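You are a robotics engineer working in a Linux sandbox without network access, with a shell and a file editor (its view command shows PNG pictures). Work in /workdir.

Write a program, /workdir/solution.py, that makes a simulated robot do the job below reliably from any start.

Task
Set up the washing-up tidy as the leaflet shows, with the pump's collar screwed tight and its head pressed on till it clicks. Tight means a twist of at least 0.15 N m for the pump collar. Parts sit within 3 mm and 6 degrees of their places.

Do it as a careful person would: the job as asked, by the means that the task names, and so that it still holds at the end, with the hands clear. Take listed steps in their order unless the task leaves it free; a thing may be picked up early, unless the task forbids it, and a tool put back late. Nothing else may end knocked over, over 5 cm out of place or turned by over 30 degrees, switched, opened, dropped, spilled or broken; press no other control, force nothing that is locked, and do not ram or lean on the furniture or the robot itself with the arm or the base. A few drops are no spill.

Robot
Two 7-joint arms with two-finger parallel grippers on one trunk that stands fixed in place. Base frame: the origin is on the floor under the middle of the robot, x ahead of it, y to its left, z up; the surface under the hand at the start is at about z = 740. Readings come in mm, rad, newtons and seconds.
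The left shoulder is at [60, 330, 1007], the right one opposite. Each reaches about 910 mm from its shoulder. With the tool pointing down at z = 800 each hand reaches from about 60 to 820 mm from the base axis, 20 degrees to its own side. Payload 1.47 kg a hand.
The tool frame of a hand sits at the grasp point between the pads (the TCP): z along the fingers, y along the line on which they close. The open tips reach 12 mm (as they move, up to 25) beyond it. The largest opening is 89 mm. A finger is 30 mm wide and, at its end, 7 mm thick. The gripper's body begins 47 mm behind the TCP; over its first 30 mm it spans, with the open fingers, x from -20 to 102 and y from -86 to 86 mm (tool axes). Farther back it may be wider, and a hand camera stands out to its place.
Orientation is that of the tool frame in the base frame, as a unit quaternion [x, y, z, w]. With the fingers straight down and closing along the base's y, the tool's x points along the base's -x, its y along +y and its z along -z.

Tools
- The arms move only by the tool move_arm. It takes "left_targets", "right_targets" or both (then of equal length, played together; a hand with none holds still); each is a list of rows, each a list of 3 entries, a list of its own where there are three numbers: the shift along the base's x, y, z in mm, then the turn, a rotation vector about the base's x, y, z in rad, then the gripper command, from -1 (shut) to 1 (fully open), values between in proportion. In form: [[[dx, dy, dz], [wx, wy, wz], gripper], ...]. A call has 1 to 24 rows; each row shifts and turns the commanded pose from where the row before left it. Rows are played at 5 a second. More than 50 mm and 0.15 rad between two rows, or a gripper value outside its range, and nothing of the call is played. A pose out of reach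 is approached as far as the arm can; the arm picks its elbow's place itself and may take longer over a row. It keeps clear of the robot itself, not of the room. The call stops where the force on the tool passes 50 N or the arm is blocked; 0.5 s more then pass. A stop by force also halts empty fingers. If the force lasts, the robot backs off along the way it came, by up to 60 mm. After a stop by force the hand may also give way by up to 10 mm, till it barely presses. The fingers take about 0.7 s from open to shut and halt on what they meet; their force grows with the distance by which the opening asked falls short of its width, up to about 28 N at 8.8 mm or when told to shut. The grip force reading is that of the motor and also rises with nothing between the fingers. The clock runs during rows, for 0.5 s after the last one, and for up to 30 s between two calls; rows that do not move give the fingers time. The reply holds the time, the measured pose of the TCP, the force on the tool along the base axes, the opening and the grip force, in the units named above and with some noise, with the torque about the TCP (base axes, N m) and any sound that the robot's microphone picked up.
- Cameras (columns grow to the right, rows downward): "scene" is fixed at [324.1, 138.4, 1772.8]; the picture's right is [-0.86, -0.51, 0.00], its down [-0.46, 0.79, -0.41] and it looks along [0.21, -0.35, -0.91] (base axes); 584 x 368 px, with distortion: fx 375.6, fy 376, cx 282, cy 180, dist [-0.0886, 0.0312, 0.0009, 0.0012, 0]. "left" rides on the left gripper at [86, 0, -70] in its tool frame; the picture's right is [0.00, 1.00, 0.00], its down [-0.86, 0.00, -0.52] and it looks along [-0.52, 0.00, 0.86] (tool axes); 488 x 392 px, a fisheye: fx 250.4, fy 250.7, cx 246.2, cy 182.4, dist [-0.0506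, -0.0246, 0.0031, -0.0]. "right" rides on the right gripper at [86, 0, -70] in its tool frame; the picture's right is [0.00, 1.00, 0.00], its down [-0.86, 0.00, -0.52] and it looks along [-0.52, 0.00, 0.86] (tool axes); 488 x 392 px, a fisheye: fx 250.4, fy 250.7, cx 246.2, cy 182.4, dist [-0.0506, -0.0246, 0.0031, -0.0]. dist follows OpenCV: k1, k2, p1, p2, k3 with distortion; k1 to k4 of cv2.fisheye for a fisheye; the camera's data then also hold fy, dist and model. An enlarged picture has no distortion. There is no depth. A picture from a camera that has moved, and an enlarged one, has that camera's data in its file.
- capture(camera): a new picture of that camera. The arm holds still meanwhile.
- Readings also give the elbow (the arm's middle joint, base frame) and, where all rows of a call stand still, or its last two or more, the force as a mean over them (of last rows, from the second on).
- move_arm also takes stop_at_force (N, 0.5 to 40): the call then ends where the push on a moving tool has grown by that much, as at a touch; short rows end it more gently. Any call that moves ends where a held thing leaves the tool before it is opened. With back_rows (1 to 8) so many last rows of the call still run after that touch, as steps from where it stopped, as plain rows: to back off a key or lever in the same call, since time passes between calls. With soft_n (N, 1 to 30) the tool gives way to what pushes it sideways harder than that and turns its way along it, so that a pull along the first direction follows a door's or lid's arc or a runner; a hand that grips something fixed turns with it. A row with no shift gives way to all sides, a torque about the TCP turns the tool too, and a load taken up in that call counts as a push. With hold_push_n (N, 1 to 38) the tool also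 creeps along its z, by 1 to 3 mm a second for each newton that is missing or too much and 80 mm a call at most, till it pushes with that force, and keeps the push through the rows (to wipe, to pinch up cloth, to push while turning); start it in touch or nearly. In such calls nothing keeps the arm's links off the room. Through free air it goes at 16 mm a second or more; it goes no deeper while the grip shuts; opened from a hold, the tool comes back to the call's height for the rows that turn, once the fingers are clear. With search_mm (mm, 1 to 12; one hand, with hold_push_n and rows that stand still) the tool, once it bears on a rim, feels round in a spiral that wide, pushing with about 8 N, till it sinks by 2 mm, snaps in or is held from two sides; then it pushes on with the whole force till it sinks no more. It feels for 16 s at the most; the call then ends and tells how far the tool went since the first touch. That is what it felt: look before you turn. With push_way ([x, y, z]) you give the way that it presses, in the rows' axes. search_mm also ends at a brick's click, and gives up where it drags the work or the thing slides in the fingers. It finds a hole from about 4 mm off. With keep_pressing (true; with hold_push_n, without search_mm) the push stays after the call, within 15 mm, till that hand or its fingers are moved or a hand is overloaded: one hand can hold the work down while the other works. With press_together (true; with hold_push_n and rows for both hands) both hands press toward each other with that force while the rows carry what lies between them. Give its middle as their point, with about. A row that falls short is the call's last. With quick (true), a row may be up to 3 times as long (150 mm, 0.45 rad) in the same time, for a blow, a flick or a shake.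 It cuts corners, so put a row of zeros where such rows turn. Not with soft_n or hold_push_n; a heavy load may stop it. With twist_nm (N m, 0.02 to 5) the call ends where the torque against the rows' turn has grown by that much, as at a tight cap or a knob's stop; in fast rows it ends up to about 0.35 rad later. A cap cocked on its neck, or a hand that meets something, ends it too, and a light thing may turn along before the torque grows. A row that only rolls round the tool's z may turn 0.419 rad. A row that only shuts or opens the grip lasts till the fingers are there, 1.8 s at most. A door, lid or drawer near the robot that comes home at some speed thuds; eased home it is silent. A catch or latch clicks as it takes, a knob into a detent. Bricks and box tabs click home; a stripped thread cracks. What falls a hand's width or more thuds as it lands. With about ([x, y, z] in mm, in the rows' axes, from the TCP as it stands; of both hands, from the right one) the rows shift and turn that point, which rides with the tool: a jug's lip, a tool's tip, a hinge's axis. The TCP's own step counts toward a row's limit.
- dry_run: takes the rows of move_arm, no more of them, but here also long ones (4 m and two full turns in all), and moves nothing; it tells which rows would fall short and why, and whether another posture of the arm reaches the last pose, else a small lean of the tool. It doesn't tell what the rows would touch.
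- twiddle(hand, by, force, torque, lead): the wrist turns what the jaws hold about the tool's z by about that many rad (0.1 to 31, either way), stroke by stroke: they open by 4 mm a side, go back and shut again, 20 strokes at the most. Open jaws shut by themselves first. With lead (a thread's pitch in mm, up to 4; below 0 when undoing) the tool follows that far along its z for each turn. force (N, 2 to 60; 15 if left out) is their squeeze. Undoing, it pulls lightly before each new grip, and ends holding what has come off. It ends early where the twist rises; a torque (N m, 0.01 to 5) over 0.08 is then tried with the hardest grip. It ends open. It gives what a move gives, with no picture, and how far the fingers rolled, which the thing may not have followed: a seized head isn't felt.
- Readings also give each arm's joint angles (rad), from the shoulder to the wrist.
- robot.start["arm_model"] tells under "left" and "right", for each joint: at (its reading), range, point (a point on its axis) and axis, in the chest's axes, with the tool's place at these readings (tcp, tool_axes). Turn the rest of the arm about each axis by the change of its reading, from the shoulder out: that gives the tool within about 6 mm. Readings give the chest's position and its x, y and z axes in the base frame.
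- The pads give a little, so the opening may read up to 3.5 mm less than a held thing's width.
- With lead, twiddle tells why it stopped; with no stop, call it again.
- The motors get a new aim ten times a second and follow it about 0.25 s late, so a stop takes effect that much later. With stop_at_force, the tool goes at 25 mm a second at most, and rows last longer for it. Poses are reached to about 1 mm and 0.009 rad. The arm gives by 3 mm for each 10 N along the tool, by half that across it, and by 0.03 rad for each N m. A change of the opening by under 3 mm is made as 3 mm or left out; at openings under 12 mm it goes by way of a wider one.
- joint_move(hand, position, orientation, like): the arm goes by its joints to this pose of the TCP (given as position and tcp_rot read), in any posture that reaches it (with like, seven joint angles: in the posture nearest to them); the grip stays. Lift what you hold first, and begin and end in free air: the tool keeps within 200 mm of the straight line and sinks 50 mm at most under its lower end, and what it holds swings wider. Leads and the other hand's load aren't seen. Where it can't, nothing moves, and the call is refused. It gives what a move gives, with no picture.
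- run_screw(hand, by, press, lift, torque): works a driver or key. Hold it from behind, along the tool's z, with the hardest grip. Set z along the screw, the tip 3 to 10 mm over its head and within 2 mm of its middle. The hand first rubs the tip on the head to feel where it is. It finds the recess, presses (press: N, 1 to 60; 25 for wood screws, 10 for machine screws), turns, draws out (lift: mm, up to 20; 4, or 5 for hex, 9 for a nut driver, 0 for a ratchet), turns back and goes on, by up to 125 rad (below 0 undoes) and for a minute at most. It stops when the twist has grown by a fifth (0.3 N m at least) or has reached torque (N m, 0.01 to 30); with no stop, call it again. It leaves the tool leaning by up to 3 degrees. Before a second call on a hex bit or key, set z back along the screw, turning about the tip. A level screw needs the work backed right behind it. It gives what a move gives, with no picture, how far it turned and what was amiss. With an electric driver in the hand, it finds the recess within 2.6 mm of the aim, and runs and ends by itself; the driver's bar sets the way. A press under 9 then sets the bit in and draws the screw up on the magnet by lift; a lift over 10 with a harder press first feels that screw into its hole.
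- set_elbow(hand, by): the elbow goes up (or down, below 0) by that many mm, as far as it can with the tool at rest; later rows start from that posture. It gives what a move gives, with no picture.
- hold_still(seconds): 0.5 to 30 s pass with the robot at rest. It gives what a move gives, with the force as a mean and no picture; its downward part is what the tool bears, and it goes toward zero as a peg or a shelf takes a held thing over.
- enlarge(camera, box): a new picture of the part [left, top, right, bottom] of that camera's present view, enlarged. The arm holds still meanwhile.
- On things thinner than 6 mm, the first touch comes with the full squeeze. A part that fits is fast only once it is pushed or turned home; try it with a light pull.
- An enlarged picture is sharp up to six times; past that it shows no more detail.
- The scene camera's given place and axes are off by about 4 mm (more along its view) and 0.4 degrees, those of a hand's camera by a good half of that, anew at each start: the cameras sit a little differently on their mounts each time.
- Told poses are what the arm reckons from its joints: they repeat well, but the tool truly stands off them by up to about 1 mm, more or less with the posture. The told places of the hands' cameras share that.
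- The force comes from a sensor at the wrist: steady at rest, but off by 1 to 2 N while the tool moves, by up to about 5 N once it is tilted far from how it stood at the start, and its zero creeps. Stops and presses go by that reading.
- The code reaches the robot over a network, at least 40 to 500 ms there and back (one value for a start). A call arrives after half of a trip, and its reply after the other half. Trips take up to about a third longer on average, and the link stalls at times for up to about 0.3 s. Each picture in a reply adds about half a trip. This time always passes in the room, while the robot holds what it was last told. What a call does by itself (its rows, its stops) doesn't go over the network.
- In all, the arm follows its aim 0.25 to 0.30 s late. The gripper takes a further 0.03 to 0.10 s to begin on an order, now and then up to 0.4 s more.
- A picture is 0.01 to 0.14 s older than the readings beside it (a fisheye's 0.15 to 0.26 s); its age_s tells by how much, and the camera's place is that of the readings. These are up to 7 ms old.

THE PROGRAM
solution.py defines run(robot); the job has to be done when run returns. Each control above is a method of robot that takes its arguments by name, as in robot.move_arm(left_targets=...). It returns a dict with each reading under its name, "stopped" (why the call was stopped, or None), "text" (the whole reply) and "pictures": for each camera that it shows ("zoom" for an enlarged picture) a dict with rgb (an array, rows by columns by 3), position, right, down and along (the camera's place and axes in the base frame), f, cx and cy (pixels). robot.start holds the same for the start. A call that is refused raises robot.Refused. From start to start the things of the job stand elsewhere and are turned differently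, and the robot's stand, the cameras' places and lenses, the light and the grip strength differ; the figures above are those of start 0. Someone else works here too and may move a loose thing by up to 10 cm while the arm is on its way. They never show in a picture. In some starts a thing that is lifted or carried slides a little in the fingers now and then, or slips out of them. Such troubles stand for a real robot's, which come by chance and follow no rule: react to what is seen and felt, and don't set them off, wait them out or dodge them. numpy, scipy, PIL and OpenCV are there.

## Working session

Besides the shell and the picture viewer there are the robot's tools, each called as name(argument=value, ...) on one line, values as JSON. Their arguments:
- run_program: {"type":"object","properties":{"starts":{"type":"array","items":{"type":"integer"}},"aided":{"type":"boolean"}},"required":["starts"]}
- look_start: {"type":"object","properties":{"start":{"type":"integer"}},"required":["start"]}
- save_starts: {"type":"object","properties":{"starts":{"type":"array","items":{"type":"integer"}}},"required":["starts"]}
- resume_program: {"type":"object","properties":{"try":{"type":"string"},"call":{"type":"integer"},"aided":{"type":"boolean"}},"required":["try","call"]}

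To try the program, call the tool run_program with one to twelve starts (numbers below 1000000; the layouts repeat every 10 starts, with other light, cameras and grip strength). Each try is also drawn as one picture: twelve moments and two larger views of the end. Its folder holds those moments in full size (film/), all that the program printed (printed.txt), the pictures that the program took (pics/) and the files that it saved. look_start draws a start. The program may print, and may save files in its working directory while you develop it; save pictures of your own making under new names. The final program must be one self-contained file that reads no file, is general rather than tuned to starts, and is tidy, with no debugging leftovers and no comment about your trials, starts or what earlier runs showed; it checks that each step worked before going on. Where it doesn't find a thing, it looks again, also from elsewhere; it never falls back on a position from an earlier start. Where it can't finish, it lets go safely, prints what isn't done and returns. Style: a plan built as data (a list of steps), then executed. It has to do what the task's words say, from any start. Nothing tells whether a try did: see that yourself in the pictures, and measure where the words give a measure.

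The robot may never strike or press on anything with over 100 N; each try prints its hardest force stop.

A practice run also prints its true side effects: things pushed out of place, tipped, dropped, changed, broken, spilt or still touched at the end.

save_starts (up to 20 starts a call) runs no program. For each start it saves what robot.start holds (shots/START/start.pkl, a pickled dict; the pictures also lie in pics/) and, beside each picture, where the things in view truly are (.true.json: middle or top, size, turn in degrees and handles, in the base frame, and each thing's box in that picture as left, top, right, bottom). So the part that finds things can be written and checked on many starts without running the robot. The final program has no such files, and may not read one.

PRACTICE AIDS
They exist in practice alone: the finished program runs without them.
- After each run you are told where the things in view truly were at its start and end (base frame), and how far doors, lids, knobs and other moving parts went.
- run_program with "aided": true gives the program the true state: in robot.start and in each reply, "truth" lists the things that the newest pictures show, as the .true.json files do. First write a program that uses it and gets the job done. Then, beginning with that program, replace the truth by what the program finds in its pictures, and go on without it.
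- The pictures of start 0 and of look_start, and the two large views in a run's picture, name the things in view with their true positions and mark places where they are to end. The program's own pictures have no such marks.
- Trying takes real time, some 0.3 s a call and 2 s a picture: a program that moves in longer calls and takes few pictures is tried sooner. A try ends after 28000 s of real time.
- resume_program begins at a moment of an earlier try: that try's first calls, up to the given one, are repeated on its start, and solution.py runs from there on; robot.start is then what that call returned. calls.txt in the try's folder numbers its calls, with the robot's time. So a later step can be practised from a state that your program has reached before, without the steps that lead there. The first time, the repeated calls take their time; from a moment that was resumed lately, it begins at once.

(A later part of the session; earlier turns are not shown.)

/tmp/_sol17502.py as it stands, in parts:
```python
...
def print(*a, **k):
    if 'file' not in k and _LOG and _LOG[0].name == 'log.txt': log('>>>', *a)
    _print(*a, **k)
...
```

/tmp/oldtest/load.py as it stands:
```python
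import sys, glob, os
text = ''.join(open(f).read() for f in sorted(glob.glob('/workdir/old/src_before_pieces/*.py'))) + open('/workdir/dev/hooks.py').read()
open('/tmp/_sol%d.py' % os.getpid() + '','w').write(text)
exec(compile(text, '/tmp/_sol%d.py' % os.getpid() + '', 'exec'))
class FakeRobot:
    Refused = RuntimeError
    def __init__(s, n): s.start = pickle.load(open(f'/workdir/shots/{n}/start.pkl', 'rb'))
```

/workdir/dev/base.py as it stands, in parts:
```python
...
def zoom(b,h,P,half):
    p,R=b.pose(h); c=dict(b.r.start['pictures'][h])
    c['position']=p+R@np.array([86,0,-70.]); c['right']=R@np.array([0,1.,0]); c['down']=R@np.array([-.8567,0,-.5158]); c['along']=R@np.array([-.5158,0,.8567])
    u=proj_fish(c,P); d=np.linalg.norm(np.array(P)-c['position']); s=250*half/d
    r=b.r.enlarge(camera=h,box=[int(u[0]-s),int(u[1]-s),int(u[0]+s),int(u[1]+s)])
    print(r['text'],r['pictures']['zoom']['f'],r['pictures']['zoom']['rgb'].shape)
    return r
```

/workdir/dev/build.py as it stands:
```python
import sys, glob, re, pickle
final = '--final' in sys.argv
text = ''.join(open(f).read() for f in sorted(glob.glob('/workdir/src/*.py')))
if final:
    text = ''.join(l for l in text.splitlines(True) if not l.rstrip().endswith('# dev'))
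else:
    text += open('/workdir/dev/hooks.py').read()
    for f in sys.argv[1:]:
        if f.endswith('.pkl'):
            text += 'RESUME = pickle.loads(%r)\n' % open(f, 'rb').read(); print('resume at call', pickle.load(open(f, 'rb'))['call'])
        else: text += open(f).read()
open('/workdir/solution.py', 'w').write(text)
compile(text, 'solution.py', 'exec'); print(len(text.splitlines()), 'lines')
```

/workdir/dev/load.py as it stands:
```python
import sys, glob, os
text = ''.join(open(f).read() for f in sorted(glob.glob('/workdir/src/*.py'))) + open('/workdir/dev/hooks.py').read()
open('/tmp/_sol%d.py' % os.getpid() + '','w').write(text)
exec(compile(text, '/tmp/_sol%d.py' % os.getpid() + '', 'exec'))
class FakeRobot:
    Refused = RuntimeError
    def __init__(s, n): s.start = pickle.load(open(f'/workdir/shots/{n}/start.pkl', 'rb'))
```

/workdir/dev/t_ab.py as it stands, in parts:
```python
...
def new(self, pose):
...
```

View /workdir/pics/m067.png

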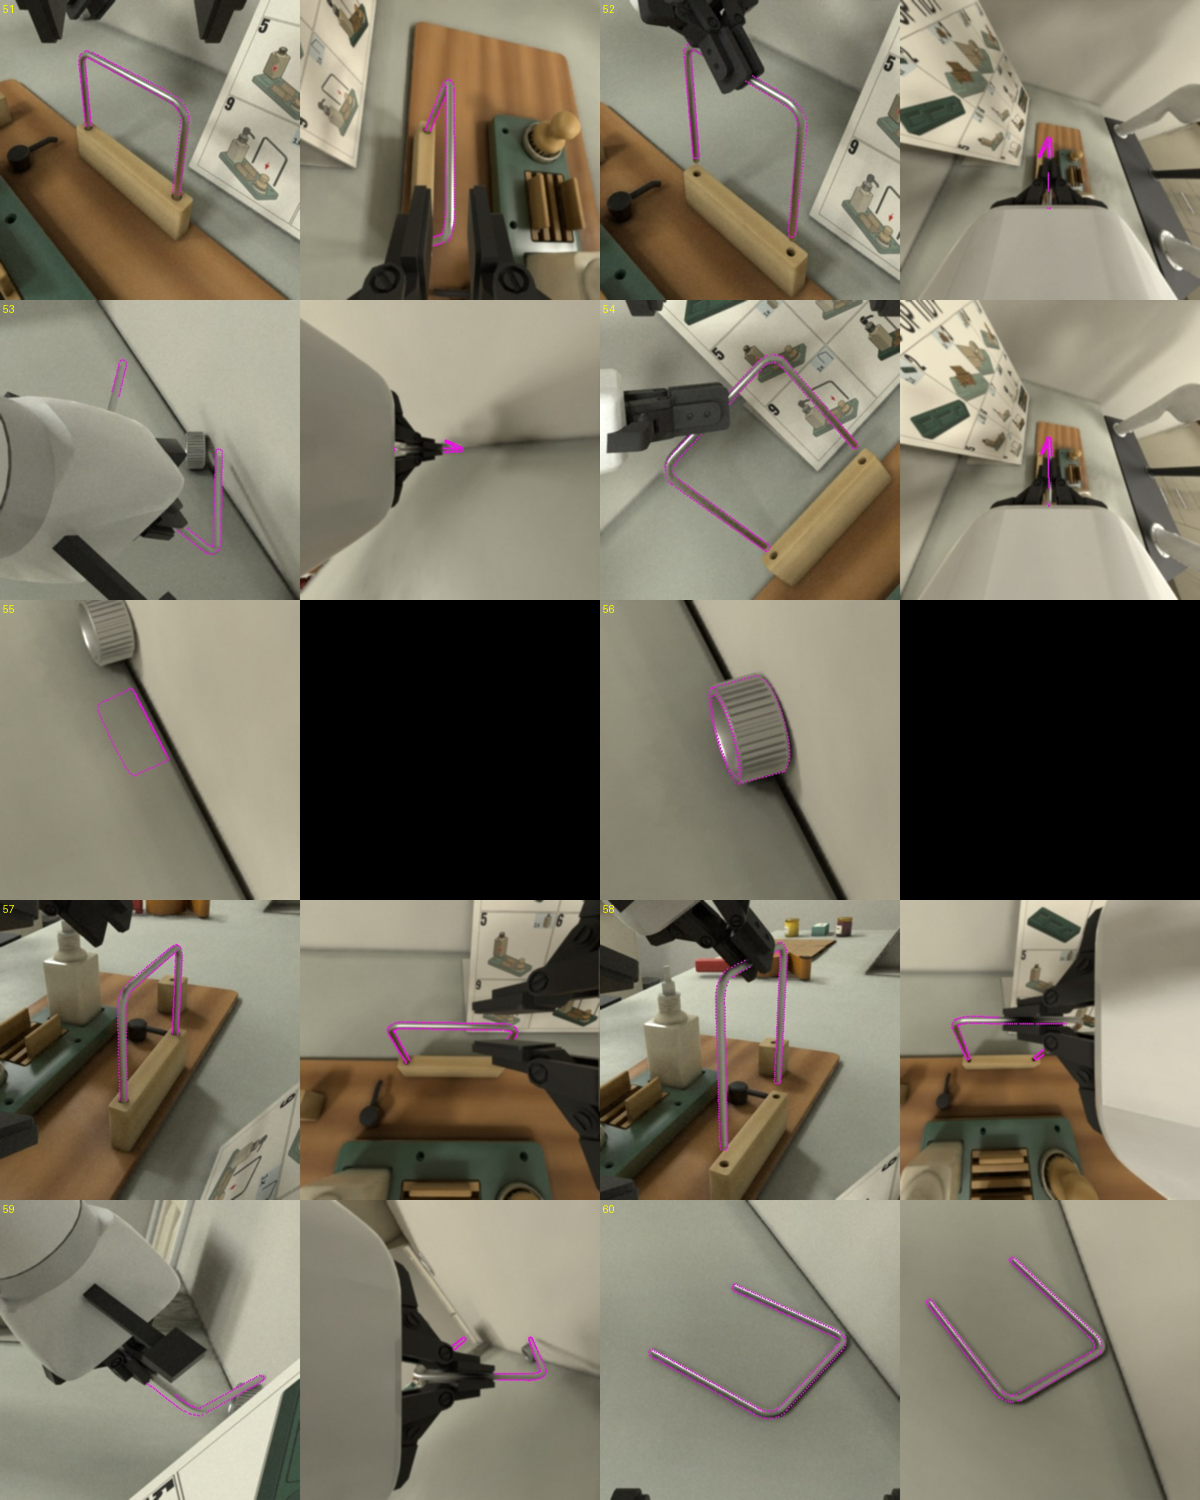

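```bash
cd /workdir && rm -rf old/src_scoop && cp -r src old/src_scoop && cp old/src_c/*.py src/ && python3 dev/build.py --final && cmp solution.py old/final_c.py && echo same && ls -d runs/*_start3[0-9][0-9] 2>/dev/null
```

```text
2311 lines
same
```

run_program(starts=[320,321,322,323,324,325,326,327,328,329])

```text
start 320: the program ran to its end; ended at 741 s after 427 calls; force stops 0; side effects: none; picture: runs/068_start320/film.png
truly, at the start (base frame, mm): sponge cradle middle [460.0, -304.0, 771.0], turned 124.0 degrees; brush dish middle [616.0, -305.0, 763.0], turned -90.0 degrees; palm brush middle [766.0, -261.0, 773.0], turned -93.0 degrees; square flask middle [546.0, 151.0, 810.0], turned -166.0 degrees; pump barrel middle [651.0, 95.0, 823.0], turned -90.0 degrees; cloth rail middle [704.0, -100.0, 823.0], turned -90.0 degrees; pump collar middle [803.0, -93.0, 749.0], turned -58.0 degrees; pump head middle [748.0, 75.0, 751.0], turned -24.0 degrees; tidy tray middle [561.0, -90.0, 762.0], turned -90.0 degrees; tidy parts board middle [586.0, -90.0, 767.0], turned -90.0 degrees
truly, at the end (base frame, mm): sponge cradle middle [549.0, -90.0, 780.0], turned 90.0 degrees; brush dish middle [548.0, -172.0, 772.0], turned -161.0 degrees; palm brush middle [549.0, -172.0, 800.0], turned 56.0 degrees; square flask middle [561.0, -8.0, 819.0], turned 1.0 degrees; pump barrel middle [562.0, -8.0, 843.0], turned -89.0 degrees; cloth rail middle [598.0, -125.0, 828.0], turned 90.0 degrees; pump collar middle [561.0, -8.0, 876.0], turned -106.0 degrees; pump head middle [562.0, -26.0, 914.0], turned -90.0 degrees
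The washing-up tidy is set up.

start 321: the program ran to its end; ended at 764 s after 434 calls; force stops 0; side effects: none; picture: runs/068_start321/film.png
truly, at the start (base frame, mm): sponge cradle middle [492.0, -235.0, 771.0], turned 97.0 degrees; brush dish middle [616.0, -205.0, 763.0], turned -90.0 degrees; palm brush middle [698.0, -176.0, 786.0], turned -84.0 degrees; square flask middle [585.0, 205.0, 810.0], turned -5.0 degrees; pump barrel middle [651.0, 195.0, 823.0], turned -90.0 degrees; cloth rail middle [704.0, 0.0, 823.0], turned -90.0 degrees; pump collar middle [742.0, 175.0, 749.0], turned 40.0 degrees; pump head middle [672.0, 29.0, 761.0], turned 88.0 degrees; tidy tray middle [561.0, 10.0, 762.0], turned -90.0 degrees; tidy parts board middle [586.0, 10.0, 767.0], turned -90.0 degrees; red tape gun middle [390.0, 744.0, 769.0], turned 10.0 degrees
truly, at the end (base frame, mm): sponge cradle middle [548.0, 10.0, 780.0], turned -90.0 degrees; brush dish middle [549.0, -72.0, 772.0], turned -129.0 degrees; palm brush middle [548.0, -72.0, 800.0], turned -120.0 degrees; square flask middle [562.0, 92.0, 819.0], turned 90.0 degrees; pump barrel middle [562.0, 92.0, 843.0], turned 149.0 degrees; cloth rail middle [598.0, -25.0, 828.0], turned -90.0 degrees; pump collar middle [562.0, 92.0, 876.0], turned 46.0 degrees; pump head middle [562.0, 74.0, 914.0], turned -89.0 degrees
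The washing-up tidy is set up.

start 322: the program ran to its end; ended at 838 s after 444 calls; force stops 0; side effects: none; picture: runs/068_start322/film.png
truly, at the start (base frame, mm): sponge cradle middle [466.0, -341.0, 771.0], turned -111.0 degrees; brush dish middle [601.0, -260.0, 763.0], turned 168.0 degrees; palm brush middle [768.0, -261.0, 779.0], turned -13.0 degrees; square flask middle [561.0, 264.0, 766.0], turned -159.0 degrees; pump barrel middle [651.0, 95.0, 823.0], turned -90.0 degrees; cloth rail middle [704.0, -100.0, 823.0], turned -90.0 degrees; pump collar middle [688.0, -201.0, 759.0], turned 108.0 degrees; pump head middle [666.0, -62.0, 761.0], turned -90.0 degrees; tidy tray middle [561.0, -90.0, 762.0], turned -90.0 degrees; tidy parts board middle [586.0, -90.0, 767.0], turned -90.0 degrees
truly, at the end (base frame, mm): sponge cradle middle [549.0, -89.0, 780.0], turned -90.0 degrees; brush dish middle [548.0, -172.0, 772.0], turned -128.0 degrees; palm brush middle [548.0, -173.0, 800.0], turned 109.0 degrees; square flask middle [561.0, -8.0, 819.0], turned 1.0 degrees; pump barrel middle [561.0, -7.0, 843.0], turned 132.0 degrees; cloth rail middle [598.0, -125.0, 828.0], turned 90.0 degrees; pump collar middle [561.0, -8.0, 876.0], turned -96.0 degrees; pump head middle [561.0, -25.0, 914.0], turned -90.0 degrees
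The washing-up tidy is set up.

start 323: the program ran to its end; ended at 706 s after 391 calls; force stops 0; side effects: none; picture: runs/068_start323/film.png
truly, at the start (base frame, mm): sponge cradle middle [427.0, -84.0, 766.0], turned -132.0 degrees; brush dish middle [643.0, -241.0, 763.0], turned 75.0 degrees; palm brush middle [716.0, -176.0, 786.0], turned -117.0 degrees; square flask middle [541.0, 160.0, 810.0], turned -84.0 degrees; pump barrel middle [651.0, 145.0, 823.0], turned -90.0 degrees; cloth rail middle [704.0, -50.0, 823.0], turned -90.0 degrees; pump collar middle [709.0, 119.0, 759.0], turned 129.0 degrees; pump head middle [793.0, 22.0, 751.0], turned -173.0 degrees; tidy tray middle [561.0, -40.0, 762.0], turned -90.0 degrees; tidy parts board middle [586.0, -40.0, 767.0], turned -90.0 degrees
truly, at the end (base frame, mm): sponge cradle middle [548.0, -40.0, 780.0], turned 90.0 degrees; brush dish middle [549.0, -122.0, 772.0], turned 150.0 degrees; palm brush middle [549.0, -121.0, 800.0], turned 146.0 degrees; square flask middle [561.0, 42.0, 819.0], turned -179.0 degrees; pump barrel middle [561.0, 43.0, 843.0], turned -92.0 degrees; cloth rail middle [598.0, -75.0, 828.0], turned -90.0 degrees; pump collar middle [561.0, 42.0, 876.0], turned 113.0 degrees; pump head middle [561.0, 25.0, 914.0], turned -90.0 degrees
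The washing-up tidy is set up.

start 324: the program ran to its end; ended at 760 s after 435 calls; force stops 0; side effects: none; picture: runs/068_start324/film.png
truly, at the start (base frame, mm): sponge cradle middle [538.0, -250.0, 771.0], turned -18.0 degrees; brush dish middle [773.0, 35.0, 753.0], turned 82.0 degrees; palm brush middle [645.0, -180.0, 786.0], turned -32.0 degrees; square flask middle [575.0, 270.0, 810.0], turned -65.0 degrees; pump barrel middle [651.0, 195.0, 823.0], turned -90.0 degrees; cloth rail middle [704.0, 0.0, 823.0], turned -90.0 degrees; pump collar middle [736.0, 138.0, 754.0], turned -104.0 degrees; pump head middle [657.0, 104.0, 761.0], turned -4.0 degrees; tidy tray middle [561.0, 10.0, 762.0], turned -90.0 degrees; tidy parts board middle [586.0, 10.0, 767.0], turned -90.0 degrees
truly, at the end (base frame, mm): sponge cradle middle [549.0, 11.0, 780.0], turned 90.0 degrees; brush dish middle [548.0, -72.0, 772.0], turned -10.0 degrees; palm brush middle [548.0, -72.0, 800.0], turned 95.0 degrees; square flask middle [561.0, 93.0, 819.0], turned -90.0 degrees; pump barrel middle [561.0, 93.0, 843.0], turned 62.0 degrees; cloth rail middle [598.0, -25.0, 828.0], turned -90.0 degrees; pump collar middle [561.0, 93.0, 876.0], turned 153.0 degrees; pump head middle [561.0, 75.0, 914.0], turned -90.0 degrees
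stand the brush in its dish: the palm brush is not where it was
The washing-up tidy is set up.

start 325: the program ran to its end; ended at 1884 s after 1380 calls; force stops 0; side effects: none; picture: runs/068_start325/film.png
truly, at the start (base frame, mm): sponge cradle middle [481.0, -45.0, 767.0], turned -85.0 degrees; brush dish middle [666.0, -305.0, 763.0], turned -90.0 degrees; palm brush middle [745.0, -281.0, 786.0], turned -127.0 degrees; square flask middle [638.0, 88.0, 810.0], turned 23.0 degrees; pump barrel middle [701.0, 95.0, 823.0], turned -90.0 degrees; cloth rail middle [754.0, -100.0, 823.0], turned -90.0 degrees; pump collar middle [711.0, -160.0, 759.0], turned -88.0 degrees; pump head middle [876.0, -21.0, 751.0], turned -7.0 degrees; tidy tray middle [611.0, -90.0, 762.0], turned -90.0 degrees; tidy parts board middle [636.0, -90.0, 767.0], turned -90.0 degrees
truly, at the end (base frame, mm): sponge cradle middle [600.0, -90.0, 780.0], turned -90.0 degrees; brush dish middle [601.0, -171.0, 772.0], turned 24.0 degrees; palm brush middle [742.0, -285.0, 786.0], turned -135.0 degrees; square flask middle [639.0, 89.0, 810.0], turned 23.0 degrees; pump barrel middle [702.0, 96.0, 823.0], turned -90.0 degrees; cloth rail middle [755.0, -99.0, 823.0], turned -90.0 degrees; pump collar middle [712.0, -159.0, 759.0], turned -88.0 degrees; pump head middle [876.0, -21.0, 751.0], turned -7.0 degrees
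set the brush dish into the round pocket: the brush dish slipped out of the fingers
stand the brush in its dish: the palm brush does not go in
stand the brush in its dish: the palm brush does not go in
stand the brush in its dish: the palm brush does not go in
stand the brush in its dish: the palm brush does not go in
stand the brush in its dish: the palm brush does not go in
stand the brush in its dish: the palm brush does not go in
stand the brush in its dish: the palm brush does not go in
stand the brush in its dish: the palm brush does not go in
Not done: stand the brush in its dish; stand the flask in the square pocket; hang the pump barrel in the flask; screw the collar on tight; press the pump head on till it clicks; point the spout at the cradle; stand the cloth rail in its holes; set the cloth rail upright; check that all still sits; draw the hands back

start 326: the program ran to its end; ended at 1569 s after 1030 calls; force stops 0; side effects: none; picture: runs/068_start326/film.png
truly, at the start (base frame, mm): sponge cradle middle [479.0, -146.0, 771.0], turned -129.0 degrees; brush dish middle [616.0, -155.0, 763.0], turned -90.0 degrees; palm brush middle [689.0, -70.0, 786.0], turned -99.0 degrees; square flask middle [569.0, 290.0, 810.0], turned -84.0 degrees; pump barrel middle [651.0, 245.0, 823.0], turned -90.0 degrees; cloth rail middle [704.0, 50.0, 823.0], turned -90.0 degrees; pump collar middle [707.0, 265.0, 759.0], turned 93.0 degrees; pump head middle [789.0, 45.0, 751.0], turned 120.0 degrees; tidy tray middle [561.0, 60.0, 762.0], turned -90.0 degrees; tidy parts board middle [586.0, 60.0, 767.0], turned -90.0 degrees
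truly, at the end (base frame, mm): sponge cradle middle [549.0, 59.0, 780.0], turned 90.0 degrees; brush dish middle [548.0, -21.0, 772.0], turned 159.0 degrees; palm brush middle [548.0, -21.0, 800.0], turned -150.0 degrees; square flask middle [562.0, 141.0, 819.0], turned 180.0 degrees; pump barrel middle [563.0, 141.0, 843.0], turned 162.0 degrees; cloth rail middle [598.0, 24.0, 828.0], turned 90.0 degrees; pump collar middle [562.0, 141.0, 876.0], turned 13.0 degrees; pump head middle [562.0, 123.0, 914.0], turned -90.0 degrees
press the pump head on till it clicks: the pump head does not go in
press the pump head on till it clicks: the pump head does not go in
press the pump head on till it clicks: the pump head does not go in
The washing-up tidy is set up.

start 327: the program ran to its end; ended at 906 s after 498 calls; force stops 0; side effects: none; picture: runs/068_start327/film.png
truly, at the start (base frame, mm): sponge cradle middle [424.0, -158.0, 766.0], turned -159.0 degrees; brush dish middle [616.0, -255.0, 763.0], turned -90.0 degrees; palm brush middle [680.0, -238.0, 786.0], turned -85.0 degrees; square flask middle [625.0, 314.0, 766.0], turned 121.0 degrees; pump barrel middle [651.0, 145.0, 823.0], turned -90.0 degrees; cloth rail middle [704.0, -50.0, 823.0], turned -90.0 degrees; pump collar middle [789.0, 20.0, 749.0], turned -152.0 degrees; pump head middle [715.0, 156.0, 761.0], turned -70.0 degrees; tidy tray middle [561.0, -40.0, 762.0], turned -90.0 degrees; tidy parts board middle [586.0, -40.0, 767.0], turned -90.0 degrees
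truly, at the end (base frame, mm): sponge cradle middle [549.0, -40.0, 780.0], turned -90.0 degrees; brush dish middle [548.0, -122.0, 772.0], turned 51.0 degrees; palm brush middle [548.0, -123.0, 800.0], turned -9.0 degrees; square flask middle [561.0, 42.0, 819.0], turned 91.0 degrees; pump barrel middle [562.0, 42.0, 843.0], turned 2.0 degrees; cloth rail middle [598.0, -75.0, 828.0], turned 90.0 degrees; pump collar middle [561.0, 42.0, 876.0], turned 107.0 degrees; pump head middle [562.0, 25.0, 914.0], turned -90.0 degrees
stand the flask in the square pocket: the left arm has no free way there
stand the cloth rail in its holes: the cloth rail slipped out of the fingers
The washing-up tidy is set up.

start 328: the program ran to its end; ended at 891 s after 531 calls; force stops 0; side effects: none; picture: runs/068_start328/film.png
truly, at the start (base frame, mm): sponge cradle middle [489.0, -425.0, 766.0], turned -47.0 degrees; brush dish middle [718.0, -357.0, 763.0], turned 129.0 degrees; palm brush middle [765.0, -246.0, 778.0], turned -94.0 degrees; square flask middle [576.0, 22.0, 810.0], turned -85.0 degrees; pump barrel middle [651.0, 45.0, 823.0], turned -90.0 degrees; cloth rail middle [704.0, -150.0, 823.0], turned -90.0 degrees; pump collar middle [746.0, 65.0, 749.0], turned -171.0 degrees; pump head middle [663.0, -200.0, 761.0], turned 109.0 degrees; tidy tray middle [561.0, -140.0, 762.0], turned -90.0 degrees; tidy parts board middle [586.0, -140.0, 767.0], turned -90.0 degrees
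truly, at the end (base frame, mm): sponge cradle middle [548.0, -139.0, 780.0], turned -91.0 degrees; brush dish middle [549.0, -221.0, 772.0], turned 49.0 degrees; palm brush middle [549.0, -221.0, 800.0], turned 10.0 degrees; square flask middle [561.0, -57.0, 819.0], turned 91.0 degrees; pump barrel middle [562.0, -57.0, 843.0], turned -166.0 degrees; cloth rail middle [598.0, -175.0, 828.0], turned 90.0 degrees; pump collar middle [561.0, -57.0, 876.0], turned 6.0 degrees; pump head middle [562.0, -75.0, 914.0], turned -90.0 degrees; tidy tray middle [561.0, -140.0, 762.0], turned -90.0 degrees; red tape gun middle [390.0, 594.0, 769.0], turned 10.0 degrees
set the brush dish into the round pocket: the brush dish is not where it was
The washing-up tidy is set up.

start 329: the program ran to its end; ended at 811 s after 414 calls; force stops 0; side effects: none; picture: runs/068_start329/film.png
truly, at the start (base frame, mm): sponge cradle middle [444.0, 2.0, 770.0], turned -113.0 degrees; brush dish middle [616.0, -205.0, 763.0], turned -90.0 degrees; palm brush middle [671.0, -140.0, 786.0], turned -90.0 degrees; square flask middle [629.0, 371.0, 766.0], turned 75.0 degrees; pump barrel middle [651.0, 195.0, 823.0], turned -90.0 degrees; cloth rail middle [704.0, 0.0, 823.0], turned -90.0 degrees; pump collar middle [709.0, 212.0, 759.0], turned -3.0 degrees; pump head middle [666.0, 38.0, 761.0], turned -90.0 degrees; tidy tray middle [561.0, 10.0, 762.0], turned -90.0 degrees; tidy parts board middle [586.0, 10.0, 767.0], turned -90.0 degrees
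truly, at the end (base frame, mm): sponge cradle middle [549.0, 11.0, 780.0], turned 90.0 degrees; brush dish middle [549.0, -72.0, 772.0], turned -114.0 degrees; palm brush middle [548.0, -72.0, 800.0], turned -37.0 degrees; square flask middle [561.0, 92.0, 819.0], turned 91.0 degrees; pump barrel middle [562.0, 93.0, 843.0], turned 124.0 degrees; cloth rail middle [598.0, -25.0, 828.0], turned -90.0 degrees; pump collar middle [561.0, 92.0, 876.0], turned -83.0 degrees; pump head middle [562.0, 75.0, 914.0], turned -90.0 degrees
press the pump head on till it clicks: the fingers missed the pump head
The washing-up tidy is set up.
```

```bash
cd /workdir && cat > dev/m_pics.py <<'E'
import glob, sys
from PIL import Image, ImageDraw
run, a, b = sys.argv[1], int(sys.argv[2]), int(sys.argv[3]); step = int(sys.argv[4]) if len(sys.argv) > 4 else 1
fs=sorted(glob.glob('runs/%s/pics/*zoom.png' % run), key=lambda f:int(f.split('/')[-1].split('_')[0]))
sel=list(enumerate(fs))[a:b:step]; W=200
im=Image.new('RGB',(W*8,W*((len(sel)+7)//8)))
for i,(k,f) in enumerate(sel):
    p=Image.open(f).convert('RGB').resize((W,W), Image.LANCZOS); ImageDraw.Draw(p).text((3,3),'%d %s'%(k,f.split('/')[-1][:-9]),fill=(255,255,0))
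    im.paste(p,((i%8)*W,(i//8)*W))
im.save(sys.argv[5] if len(sys.argv) > 5 else 'pics/m.png'); print(len(fs))
E
python3 dev/m_pics.py 068_start325 36 84
```

```text
166
```

View /workdir/pics/m.png

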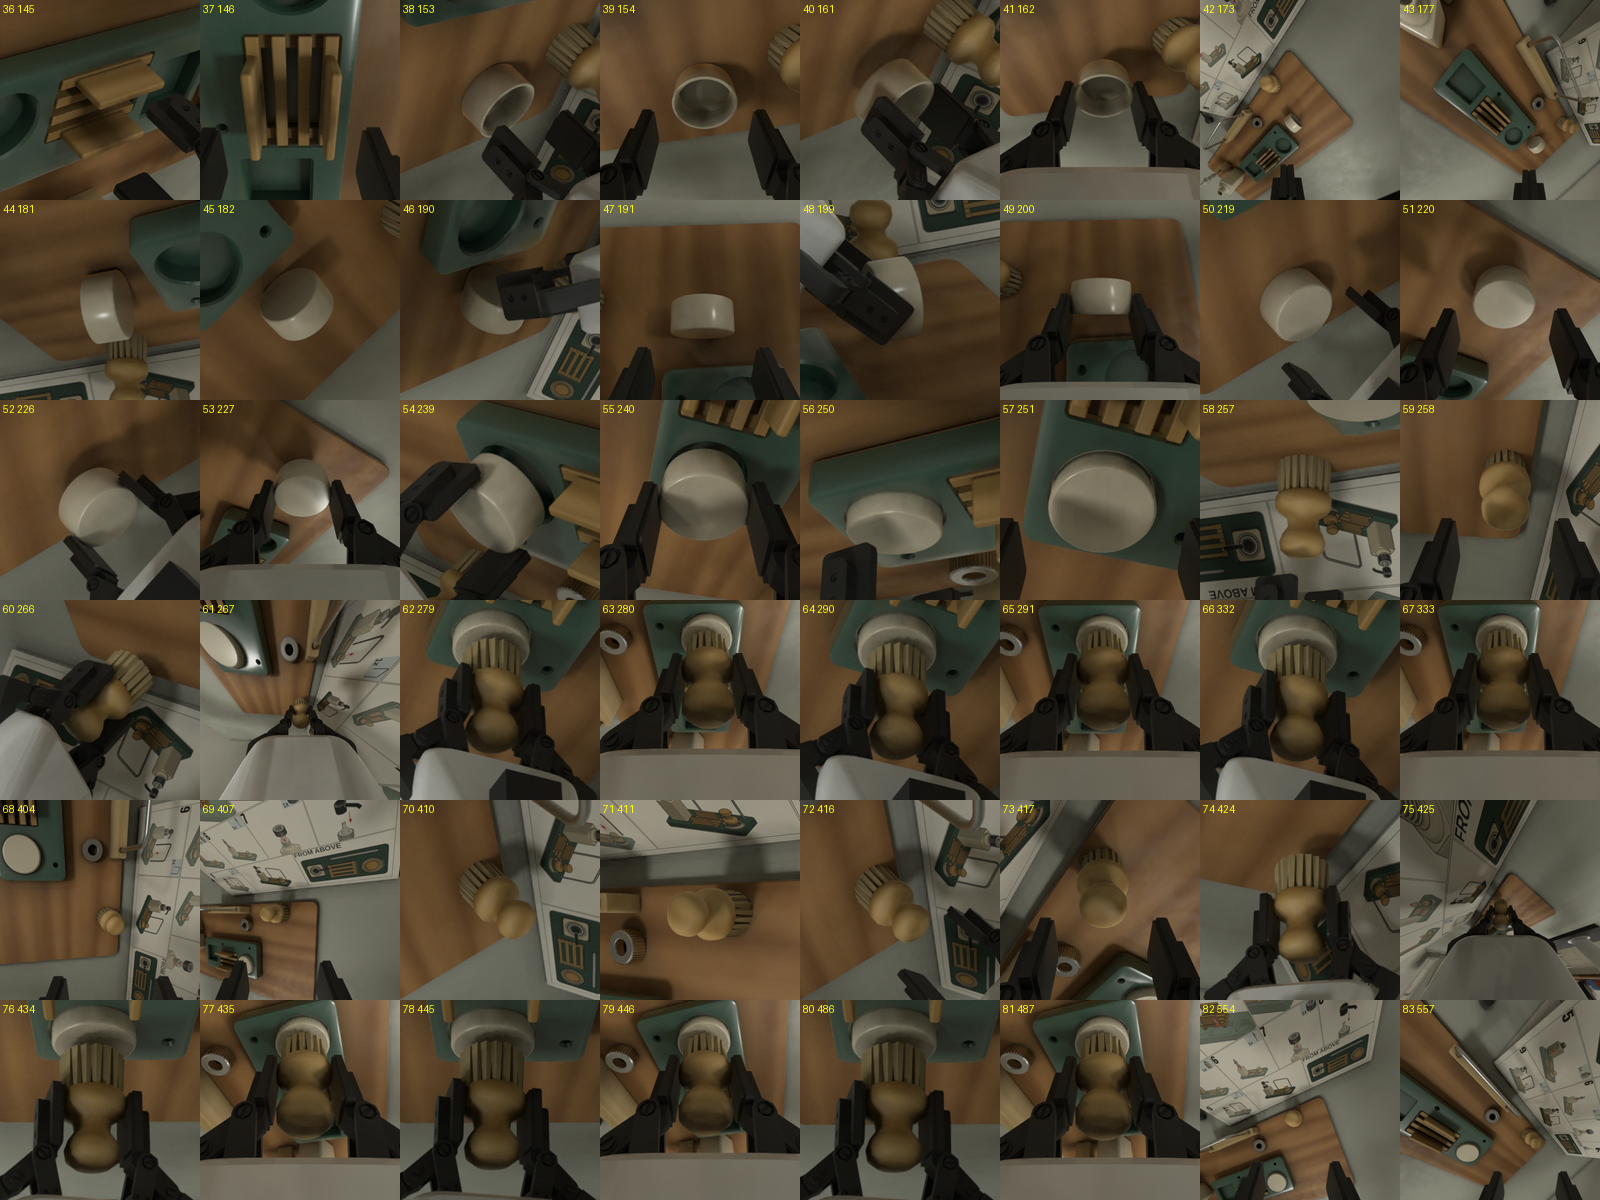

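```bash
cd /workdir && sed -n 60,290p src/d_vision.py; cat dev/t_why.py | head -50; python3 dev/build.py >/dev/null; cp solution.py dev/devsol.py; cp old/final_c.py solution.py
```

```text
        return points[keep], unit(ways[edge])[keep], covered[-1] / count

    def across(self, points, ways):
        """The pixels of edge points and the directions across the edges there."""
        pixels = self.project(points)[0]
        along = unit(self.project(points + 0.1 * ways)[0] - pixels)
        return pixels, np.stack([-along[:, 1], along[:, 0]], axis=1)


class View(Pinhole):
    """An enlarged picture, its camera and the edges in it."""

    def __init__(self, picture, arm, robot_balls):
        self.arm, self.told = arm, camera_pose(picture)
        super().__init__(self.told @ arm.mount, picture['f'], (picture['cx'], picture['cy']))
        local = carry(inv(self.pose), robot_balls[:, :3])
        self.balls = robot_balls[(local[:, 2] > 0) & (length(local) > robot_balls[:, 3] + 12)]
        self.rgb = cv2.GaussianBlur(picture['rgb'].astype(np.float32), (0, 0), 1.1)
        self.size = np.array(self.rgb.shape[1::-1])
        slopes = [cv2.Scharr(self.rgb, cv2.CV_32F, dx, 1 - dx) / 32 for dx in (1, 0)]
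        grey = [slope.mean(axis=2, keepdims=True) for slope in slopes]
        self.slopes = [mean + 1.6 * (slope - mean) for slope, mean in zip(slopes, grey)]
        self.grain = max(0.25, float(np.quantile(length(self.slopes[0][::3, ::3]), 0.4)))

    def inside(self, pixels, margin=3):
        return ((pixels >= margin) & (pixels < self.size - margin)).all(axis=-1)

    def outline(self, mesh, pose, count, others=()):
        """The edge points of a mesh that nothing covers, their directions, their share of all and the length they span."""
        points, ways, spacing = self.edge_points(mesh, pose, count)
        placed = carry(pose, points)
        keep = self.inside(self.project(placed)[0])
        keep[keep] = ~screened(self.eye, placed[keep], self.balls)
        keep[keep] = ~self.hidden(placed[keep], others)
        return points[keep], ways[keep], keep.sum() / max(len(keep), 1), keep.sum() * spacing

    @cached_property
    def edge_map(self):
        """Which pixels lie on an edge, and the direction across the edge there."""
        sx, sy = self.slopes
        xx, xy, yy = (sx * sx).sum(axis=2), (sx * sy).sum(axis=2), (sy * sy).sum(axis=2)
        soft = np.hypot(*(length(cv2.GaussianBlur(slope, (0, 0), 2.5)) for slope in self.slopes))
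        across, rise = np.arctan2(2 * xy, xx - yy) / 2, 20 * np.maximum(np.sqrt(xx + yy) - soft, 0) / self.grain
        return cv2.Canny(*(np.int16(rise * wave(across)) for wave in (np.cos, np.sin)), 40, 70, L2gradient=True) > 0, across

    def edges_near(self, pixels, normals, reach, most=4):
        """The clearest edges within `reach` pixels along each normal: their offsets and how clear they are (0 to 1)."""
        step = max(0.7, reach / 30)
        offsets = np.arange(-np.ceil(reach / step) - 1, np.ceil(reach / step) + 2) * step
        tangents = np.stack([normals[:, 1], -normals[:, 0]], axis=1)
        line = pixels[:, None] + offsets[:, None] * normals[:, None]
        sx, sy = (sum(cv2.remap(slope, (line + side * tangents[:, None]).astype(np.float32), None, cv2.INTER_LINEAR)
                      for side in (-2, 0, 2)) / 3 for slope in self.slopes)
        nx, ny = normals[:, 0, None, None], normals[:, 1, None, None]
        rise, skew = ((sx * nx + sy * ny) ** 2).sum(axis=2), ((sy * nx - sx * ny) ** 2).sum(axis=2)
        rise, clean = np.sqrt(rise), np.maximum(rise - 4 * skew, 0)
        before, here, after = rise[:, :-2], rise[:, 1:-1], rise[:, 2:]
        power = np.where((here > before) & (here >= after), clean[:, 1:-1], 0)
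        found = offsets[1:-1] + step * np.clip(0.5 * (before - after) / np.minimum(before - 2 * here + after, -1e-6), -1, 1)
        best = np.argsort(-power, axis=1)[:, :most]
        power = np.take_along_axis(power, best, axis=1)
        return np.take_along_axis(found, best, axis=1), power / (power + (2.5 * self.grain) ** 2)


def screened(eye, points, balls):
    """Which points have one of the balls between themselves and the eye."""
    centres = balls[:, :3] - eye
    along = unit(points - eye) @ centres.T
    return ((length(centres) ** 2 - along ** 2 < (balls[:, 3] + 1.5) ** 2)
            & (along > 0) & (along < length(points - eye)[:, None] + 2)).any(axis=1)


def camera_pose(picture):
    axes = np.column_stack([picture['right'], picture['down'], picture['along']])
    return pose_of(picture['position'], Rotation.from_matrix(axes).as_matrix())


class Match:
    """The edge points of one thing in one view, each with the picture's edges that it may belong to."""

    def __init__(self, view, mesh, pose, reach, others, count):
        self.view = view
        self.points, ways, self.share, self.span = view.outline(mesh, pose, count, others)
        self.scale = view.scale(carry(pose, mesh.middle))
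        if len(self.points):
            self.pixels, self.normals = view.across(carry(pose, self.points), ways @ pose[:3, :3].T)
            self.offsets, self.clearness = view.edges_near(self.pixels, self.normals, max(reach * self.scale, 4))

    def misses(self, pose, blur):
        """For each point: how far it lies from its likely edge (mm), its weight, and the pull of that edge in space."""
        placed = carry(pose, self.points)
        pixels, depth = self.view.project(placed)
        gaps = (self.offsets - ((pixels - self.pixels) * self.normals).sum(axis=1)[:, None]) / self.scale
        likely = self.clearness * np.exp(-0.5 * (gaps / max(blur, 0.8 / self.scale)) ** 2)
        total = (likely ** 2).sum(axis=1) + 1e-12
        slant = ((pixels - self.view.centre) * self.normals).sum(axis=1) / self.view.f
        pull = np.column_stack([self.normals, -slant]) * (self.view.f / depth / self.scale)[:, None]
        return (likely ** 2 * gaps).sum(axis=1) / total, likely.max(axis=1), pull @ self.view.pose[:3, :3].T, placed

    def closure(self, weights):
        """The share of the outline that is borne out in its weakest respect, of its size and its place in the picture."""
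        spokes = self.pixels - self.pixels.mean(axis=0)
        effects = np.column_stack([self.normals, (spokes * self.normals).sum(axis=1) / length(spokes).mean()])
        whole = effects.T @ effects + 0.002 * len(effects) * np.eye(3)
        return np.linalg.eigvals(np.linalg.solve(whole, effects.T * weights @ effects)).real.min()


@dataclass
class Guess:
    """A thing's pose and how far it may be off: along x, y, z and about them."""
    thing: Thing
    pose: np.ndarray
    slack: np.ndarray
    rivals: list = ()           # other poses from which it may be found
    ground: callable = None     # gives the height under which none of its points can be
    scores: np.ndarray = None   # for each view, the share of its visible edges that the picture bears out
    shares: np.ndarray = None   # for each view, the share of its edges that should be visible
    spans: np.ndarray = None    # for each view, the length of those edges
    closure: float = 0.0        # how well the best view bears it out all round

    @property
    def body(self):
        return self.thing.mesh, self.pose

    @property
    def load(self):
        """The bodies of its riders, which hide parts of it wherever it is."""
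        return [(rider.mesh, pose) for rider, pose in self.thing.riders_at(self.pose)]

    @property
    def middle(self):
        return carry(self.pose, self.thing.mesh.middle)

    @property
    def score(self):
        return float(self.scores @ self.shares / (self.shares.sum() + 0.03))

    @property
    def gain(self):
        """The length of edge that it explains beyond chance."""
        return float((self.scores - 0.22) @ self.spans)

    def sunken(self):
        """For its points that are under the ground: how a shift and turn would raise them, and how deep they are."""
        points = carry(self.pose, self.thing.feet)
        depths = self.ground(points) - points[:, 2] - 0.5
        arms = points[depths > 0] - self.middle
        return np.hstack([np.broadcast_to(Z, arms.shape), np.cross(arms, Z)]), depths[depths > 0]


LOOSE = np.array([6, 6, 6, 0.15, 0.15, 0.15])
LEVEL = np.array([6, 6, 3, 0.003, 0.003, 0.1])
GROUNDED = np.array([6, 6, 0.4, 0.003, 0.003, 0.1])
CAMERA_SLACK = np.full(3, 0.6)
MOUNT_SLACK = np.array([3, 3, 3, 0.006, 0.006, 0.006])
WIDE, FINE = (5, 3.5, 2.4), (1.6, 1.0, 0.6, 0.4)
KEPT, SURE, CLEAR = 0.33, 0.42, 0.8     # the scores from which a thing is still in its place, found anew, and fitted for good
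CLOSED, PLAIN = 0.2, 0.37               # the closures from which it is more than stray edges, and not sought elsewhere


def fit(guesses, views, others, blurs, with_mounts=False, count=260):
    """Moves the guesses till their edges lie on those of the pictures, and scores them.

    Each camera may be a little off as well; `with_mounts` also finds how the cameras sit on their mounts.
    """
    arms = list(dict.fromkeys(view.arm for view in views)) if with_mounts else []
    starts, offsets = [guess.pose for guess in guesses], np.zeros((len(views), 3))
    slack = np.hstack([guess.slack for guess in guesses] + [CAMERA_SLACK] * len(views) + [MOUNT_SLACK] * len(arms))
    first_view, first_mount = 6 * len(guesses), 6 * len(guesses) + 3 * len(views)
    for view in views:
        view.pose = view.told @ view.arm.mount
    for blur in blurs:
        matches = [[Match(view, *guess.body, 3 * blur, others + guess.load + [g.body for g in guesses if g is not guess], count)
                    for view in views] for guess in guesses]
        for _ in range(3):
            gone = np.hstack([twist_between(start, guess.pose, guess.thing.mesh.middle) for start, guess in zip(starts, guesses)]
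                             + [offsets.ravel()] + [twist_between(np.eye(4), arm.mount, np.zeros(3)) for arm in arms])
            stiffness, force = np.diag(slack ** -2.0), -gone / slack ** 2
            for i, guess in enumerate(guesses):
                guess.scores, guess.closure = np.zeros(len(views)), 0.0
                guess.shares, guess.spans = np.transpose([(match.share, match.span) for match in matches[i]])
                if guess.ground:
                    effects, depths = guess.sunken()
                    stiffness[6 * i:6 * i + 6, 6 * i:6 * i + 6] += effects.T @ effects / 0.3 ** 2
                    force[6 * i:6 * i + 6] += effects.T @ depths / 0.3 ** 2
                for k, view in enumerate(views):
                    if len(matches[i][k].points) < 8:
                        continue
                    gaps, weights, pulls, points = matches[i][k].misses(guess.pose, blur)
                    effects = np.zeros((len(gaps), len(slack)))
                    effects[:, 6 * i:6 * i + 6] = np.hstack([pulls, np.cross(points - guess.middle, pulls)])
                    effects[:, first_view + 3 * k:first_view + 3 * k + 3] = -pulls
                    if with_mounts:
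                        at, axes = first_mount + 6 * arms.index(view.arm), view.pose[:3, :3]
                        effects[:, at:at + 6] = -np.hstack([pulls @ axes, np.cross(points - view.eye, pulls) @ axes])
                    weighted = effects.T * weights / (2 * blur) ** 2
                    stiffness, force = stiffness + weighted @ effects, force + weighted @ gaps
                    guess.scores[k] = weights.mean()
                    guess.closure = max(guess.closure, matches[i][k].closure(weights) * min(guess.shares[k] / 0.6, 1))
            step = 1.2 * np.linalg.solve(stiffness, force)
            for guess, twist in zip(guesses, step[:first_view].reshape(-1, 6)):
                guess.pose = twisted(guess.pose, twist, guess.middle)
            for arm, twist in zip(arms, step[first_mount:].reshape(-1, 6)):
                arm.mount = arm.mount @ pose_of(twist[:3], rot(twist[3:]))
            offsets += step[first_view:first_mount].reshape(-1, 3)
            for view, offset in zip(views, offsets):
                view.pose = shifted(view.told @ view.arm.mount, offset)
    return guesses


def refit(guess, views, others):
    """The best of several fits: from the guess, from its rivals, and from all round the best of these."""
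    def better(best, pose, blurs):
        if best.score > CLEAR:
            return best
        other, = fit([replace(guess, pose=pose)], views, others, blurs, count=180)
        return other if other.score > best.score + 0.02 else best

    found, = fit([replace(guess)], views, others, FINE, count=180)
    for pose in [guess.pose, *guess.rivals]:
        found = better(found, pose, WIDE + FINE)
    for pose in [shifted(found.pose, by * axis) for axis, slack in zip((X, Y, Z), guess.slack) for by in (-2.5, 2.5) if slack > 1]:
        found = better(found, pose, FINE[1:])
    return found
exec(open('/workdir/dev/t_plan.py').read())
def why(rig,thing,*but):
    for arm in rig.arms:
        room=rig.room(arm,thing,*but,parked=True); rise=room.rise(thing,thing.pose)
        G=thing.grips; var=(thing.pose@spins(thing.sides))
        tools=(var[None]@G['tool'][:,None]).reshape(-1,4,4); g=np.repeat(G,thing.sides)
        ok=tools[:,2,2]<0.1
        ok&=np.array([ (carry(t,hand_balls(round(w))[:,:3])[:,2]-hand_balls(round(w))[:,3]).min()>TABLE+1 for t,w in zip(tools,g['width'])])
        tools,g=tools[ok],g[ok]
        j,v=arm.solve(tools); away=withdrawn(tools,g['stand_off']); above=shifted(tools,rise*Z)
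        v1=arm.solve(away,j)[1]; v2=arm.solve(above,j)[1]
        cl=lambda T,f: np.array([room.clearance(moved_balls(t[None],hand_balls(f(w))))[0] for t,w in zip(T,g['width'])])
        c0=cl(tools,gap_for); c1=cl(away,gap_for); c2=cl(above,round); c3=room.clearance(arm.limb_balls(j))
        print(arm.hand,'rise',rise,'n',len(tools),'ik',v.sum(),'ik all',(v&v1&v2).sum(),'| hand at',(c0>.8).sum(),'away',((c0>.8)&(c1>.8)).sum(),'above',((c0>.8)&(c1>.8)&(c2>.8)).sum(),'| ik+hand',(v&(c0>.8)).sum(),(v&v1&v2&(c0>.8)).sum(),(v&v1&v2&(c0>.8)&(c1>.8)&(c2>.8)).sum(),'limbs',(v&v1&v2&(c0>.8)&(c1>.8)&(c2>.8)&(c3>.8)).sum())
        score=np.where(v,np.minimum(c0,10),-99)
        for i in np.argsort(-score)[:4]: print('    w %.0f flaw %.1f tilt %.0f az %.0f cam %.0f ik %d%d%d gaps %.1f %.1f %.1f %.1f'%(g['width'][i],g['flaw'][i],angle_between(tools[i,:3,2],-Z)/DEG,heading(tools[i,:3,2])/DEG,heading(tools[i,:3,0])/DEG,v[i],v1[i],v2[i],c0[i],c1[i],c2[i],c3[i]),j[i])
def from_state(run,k): return restore(Counted(FakeRobot(0)),pickle.load(open(f'/workdir/runs/{run}/state{k}.pkl','rb')))
if 't_why' in sys.argv[0]:
    rig=from_state(sys.argv[1],int(sys.argv[2])); th=rig.things; t=getattr(th,sys.argv[3])
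    print({k:np.round(x.middle).tolist() for k,x in vars(th).items() if x.pose is not None}, 'tilt', angle_between(t.pose[:3,2],Z)/DEG)
    why(rig,t); print('without rail'); why(rig,t,th.rail)
```

```bash
cd /workdir && python3 dev/m_pics.py 068_start326 76 124 1 pics/m2.png; cat dev/offline.py | head -40
```

```text
158
exec(open('/workdir/dev/load.py').read())
def load(n):
    f=sorted(glob.glob(f'/workdir/runs/01[4-9]_start{n}/data.pkl'))[-1]
    D,T=pickle.load(open(f,'rb'))
    rig=Rig(FakeRobot(n))
    arms={a.hand:a for a in rig.arms}
    V={}
    for d in D:
        v=View(d['pic'],arms[d['hand']],d['balls'].astype(float)); V.setdefault(d['tag'],[]).append(v)
        if d['tag']=='wide': v.arm.white=np.median(v.rgb,axis=(0,1))
    T={NAMES[k]:np.array(t['centre']) for k,t in T.items() if k in NAMES}
    return rig,V,T
STARTS=[0,1,2,3,4,6,7,8,9,10,12,17,18]
```

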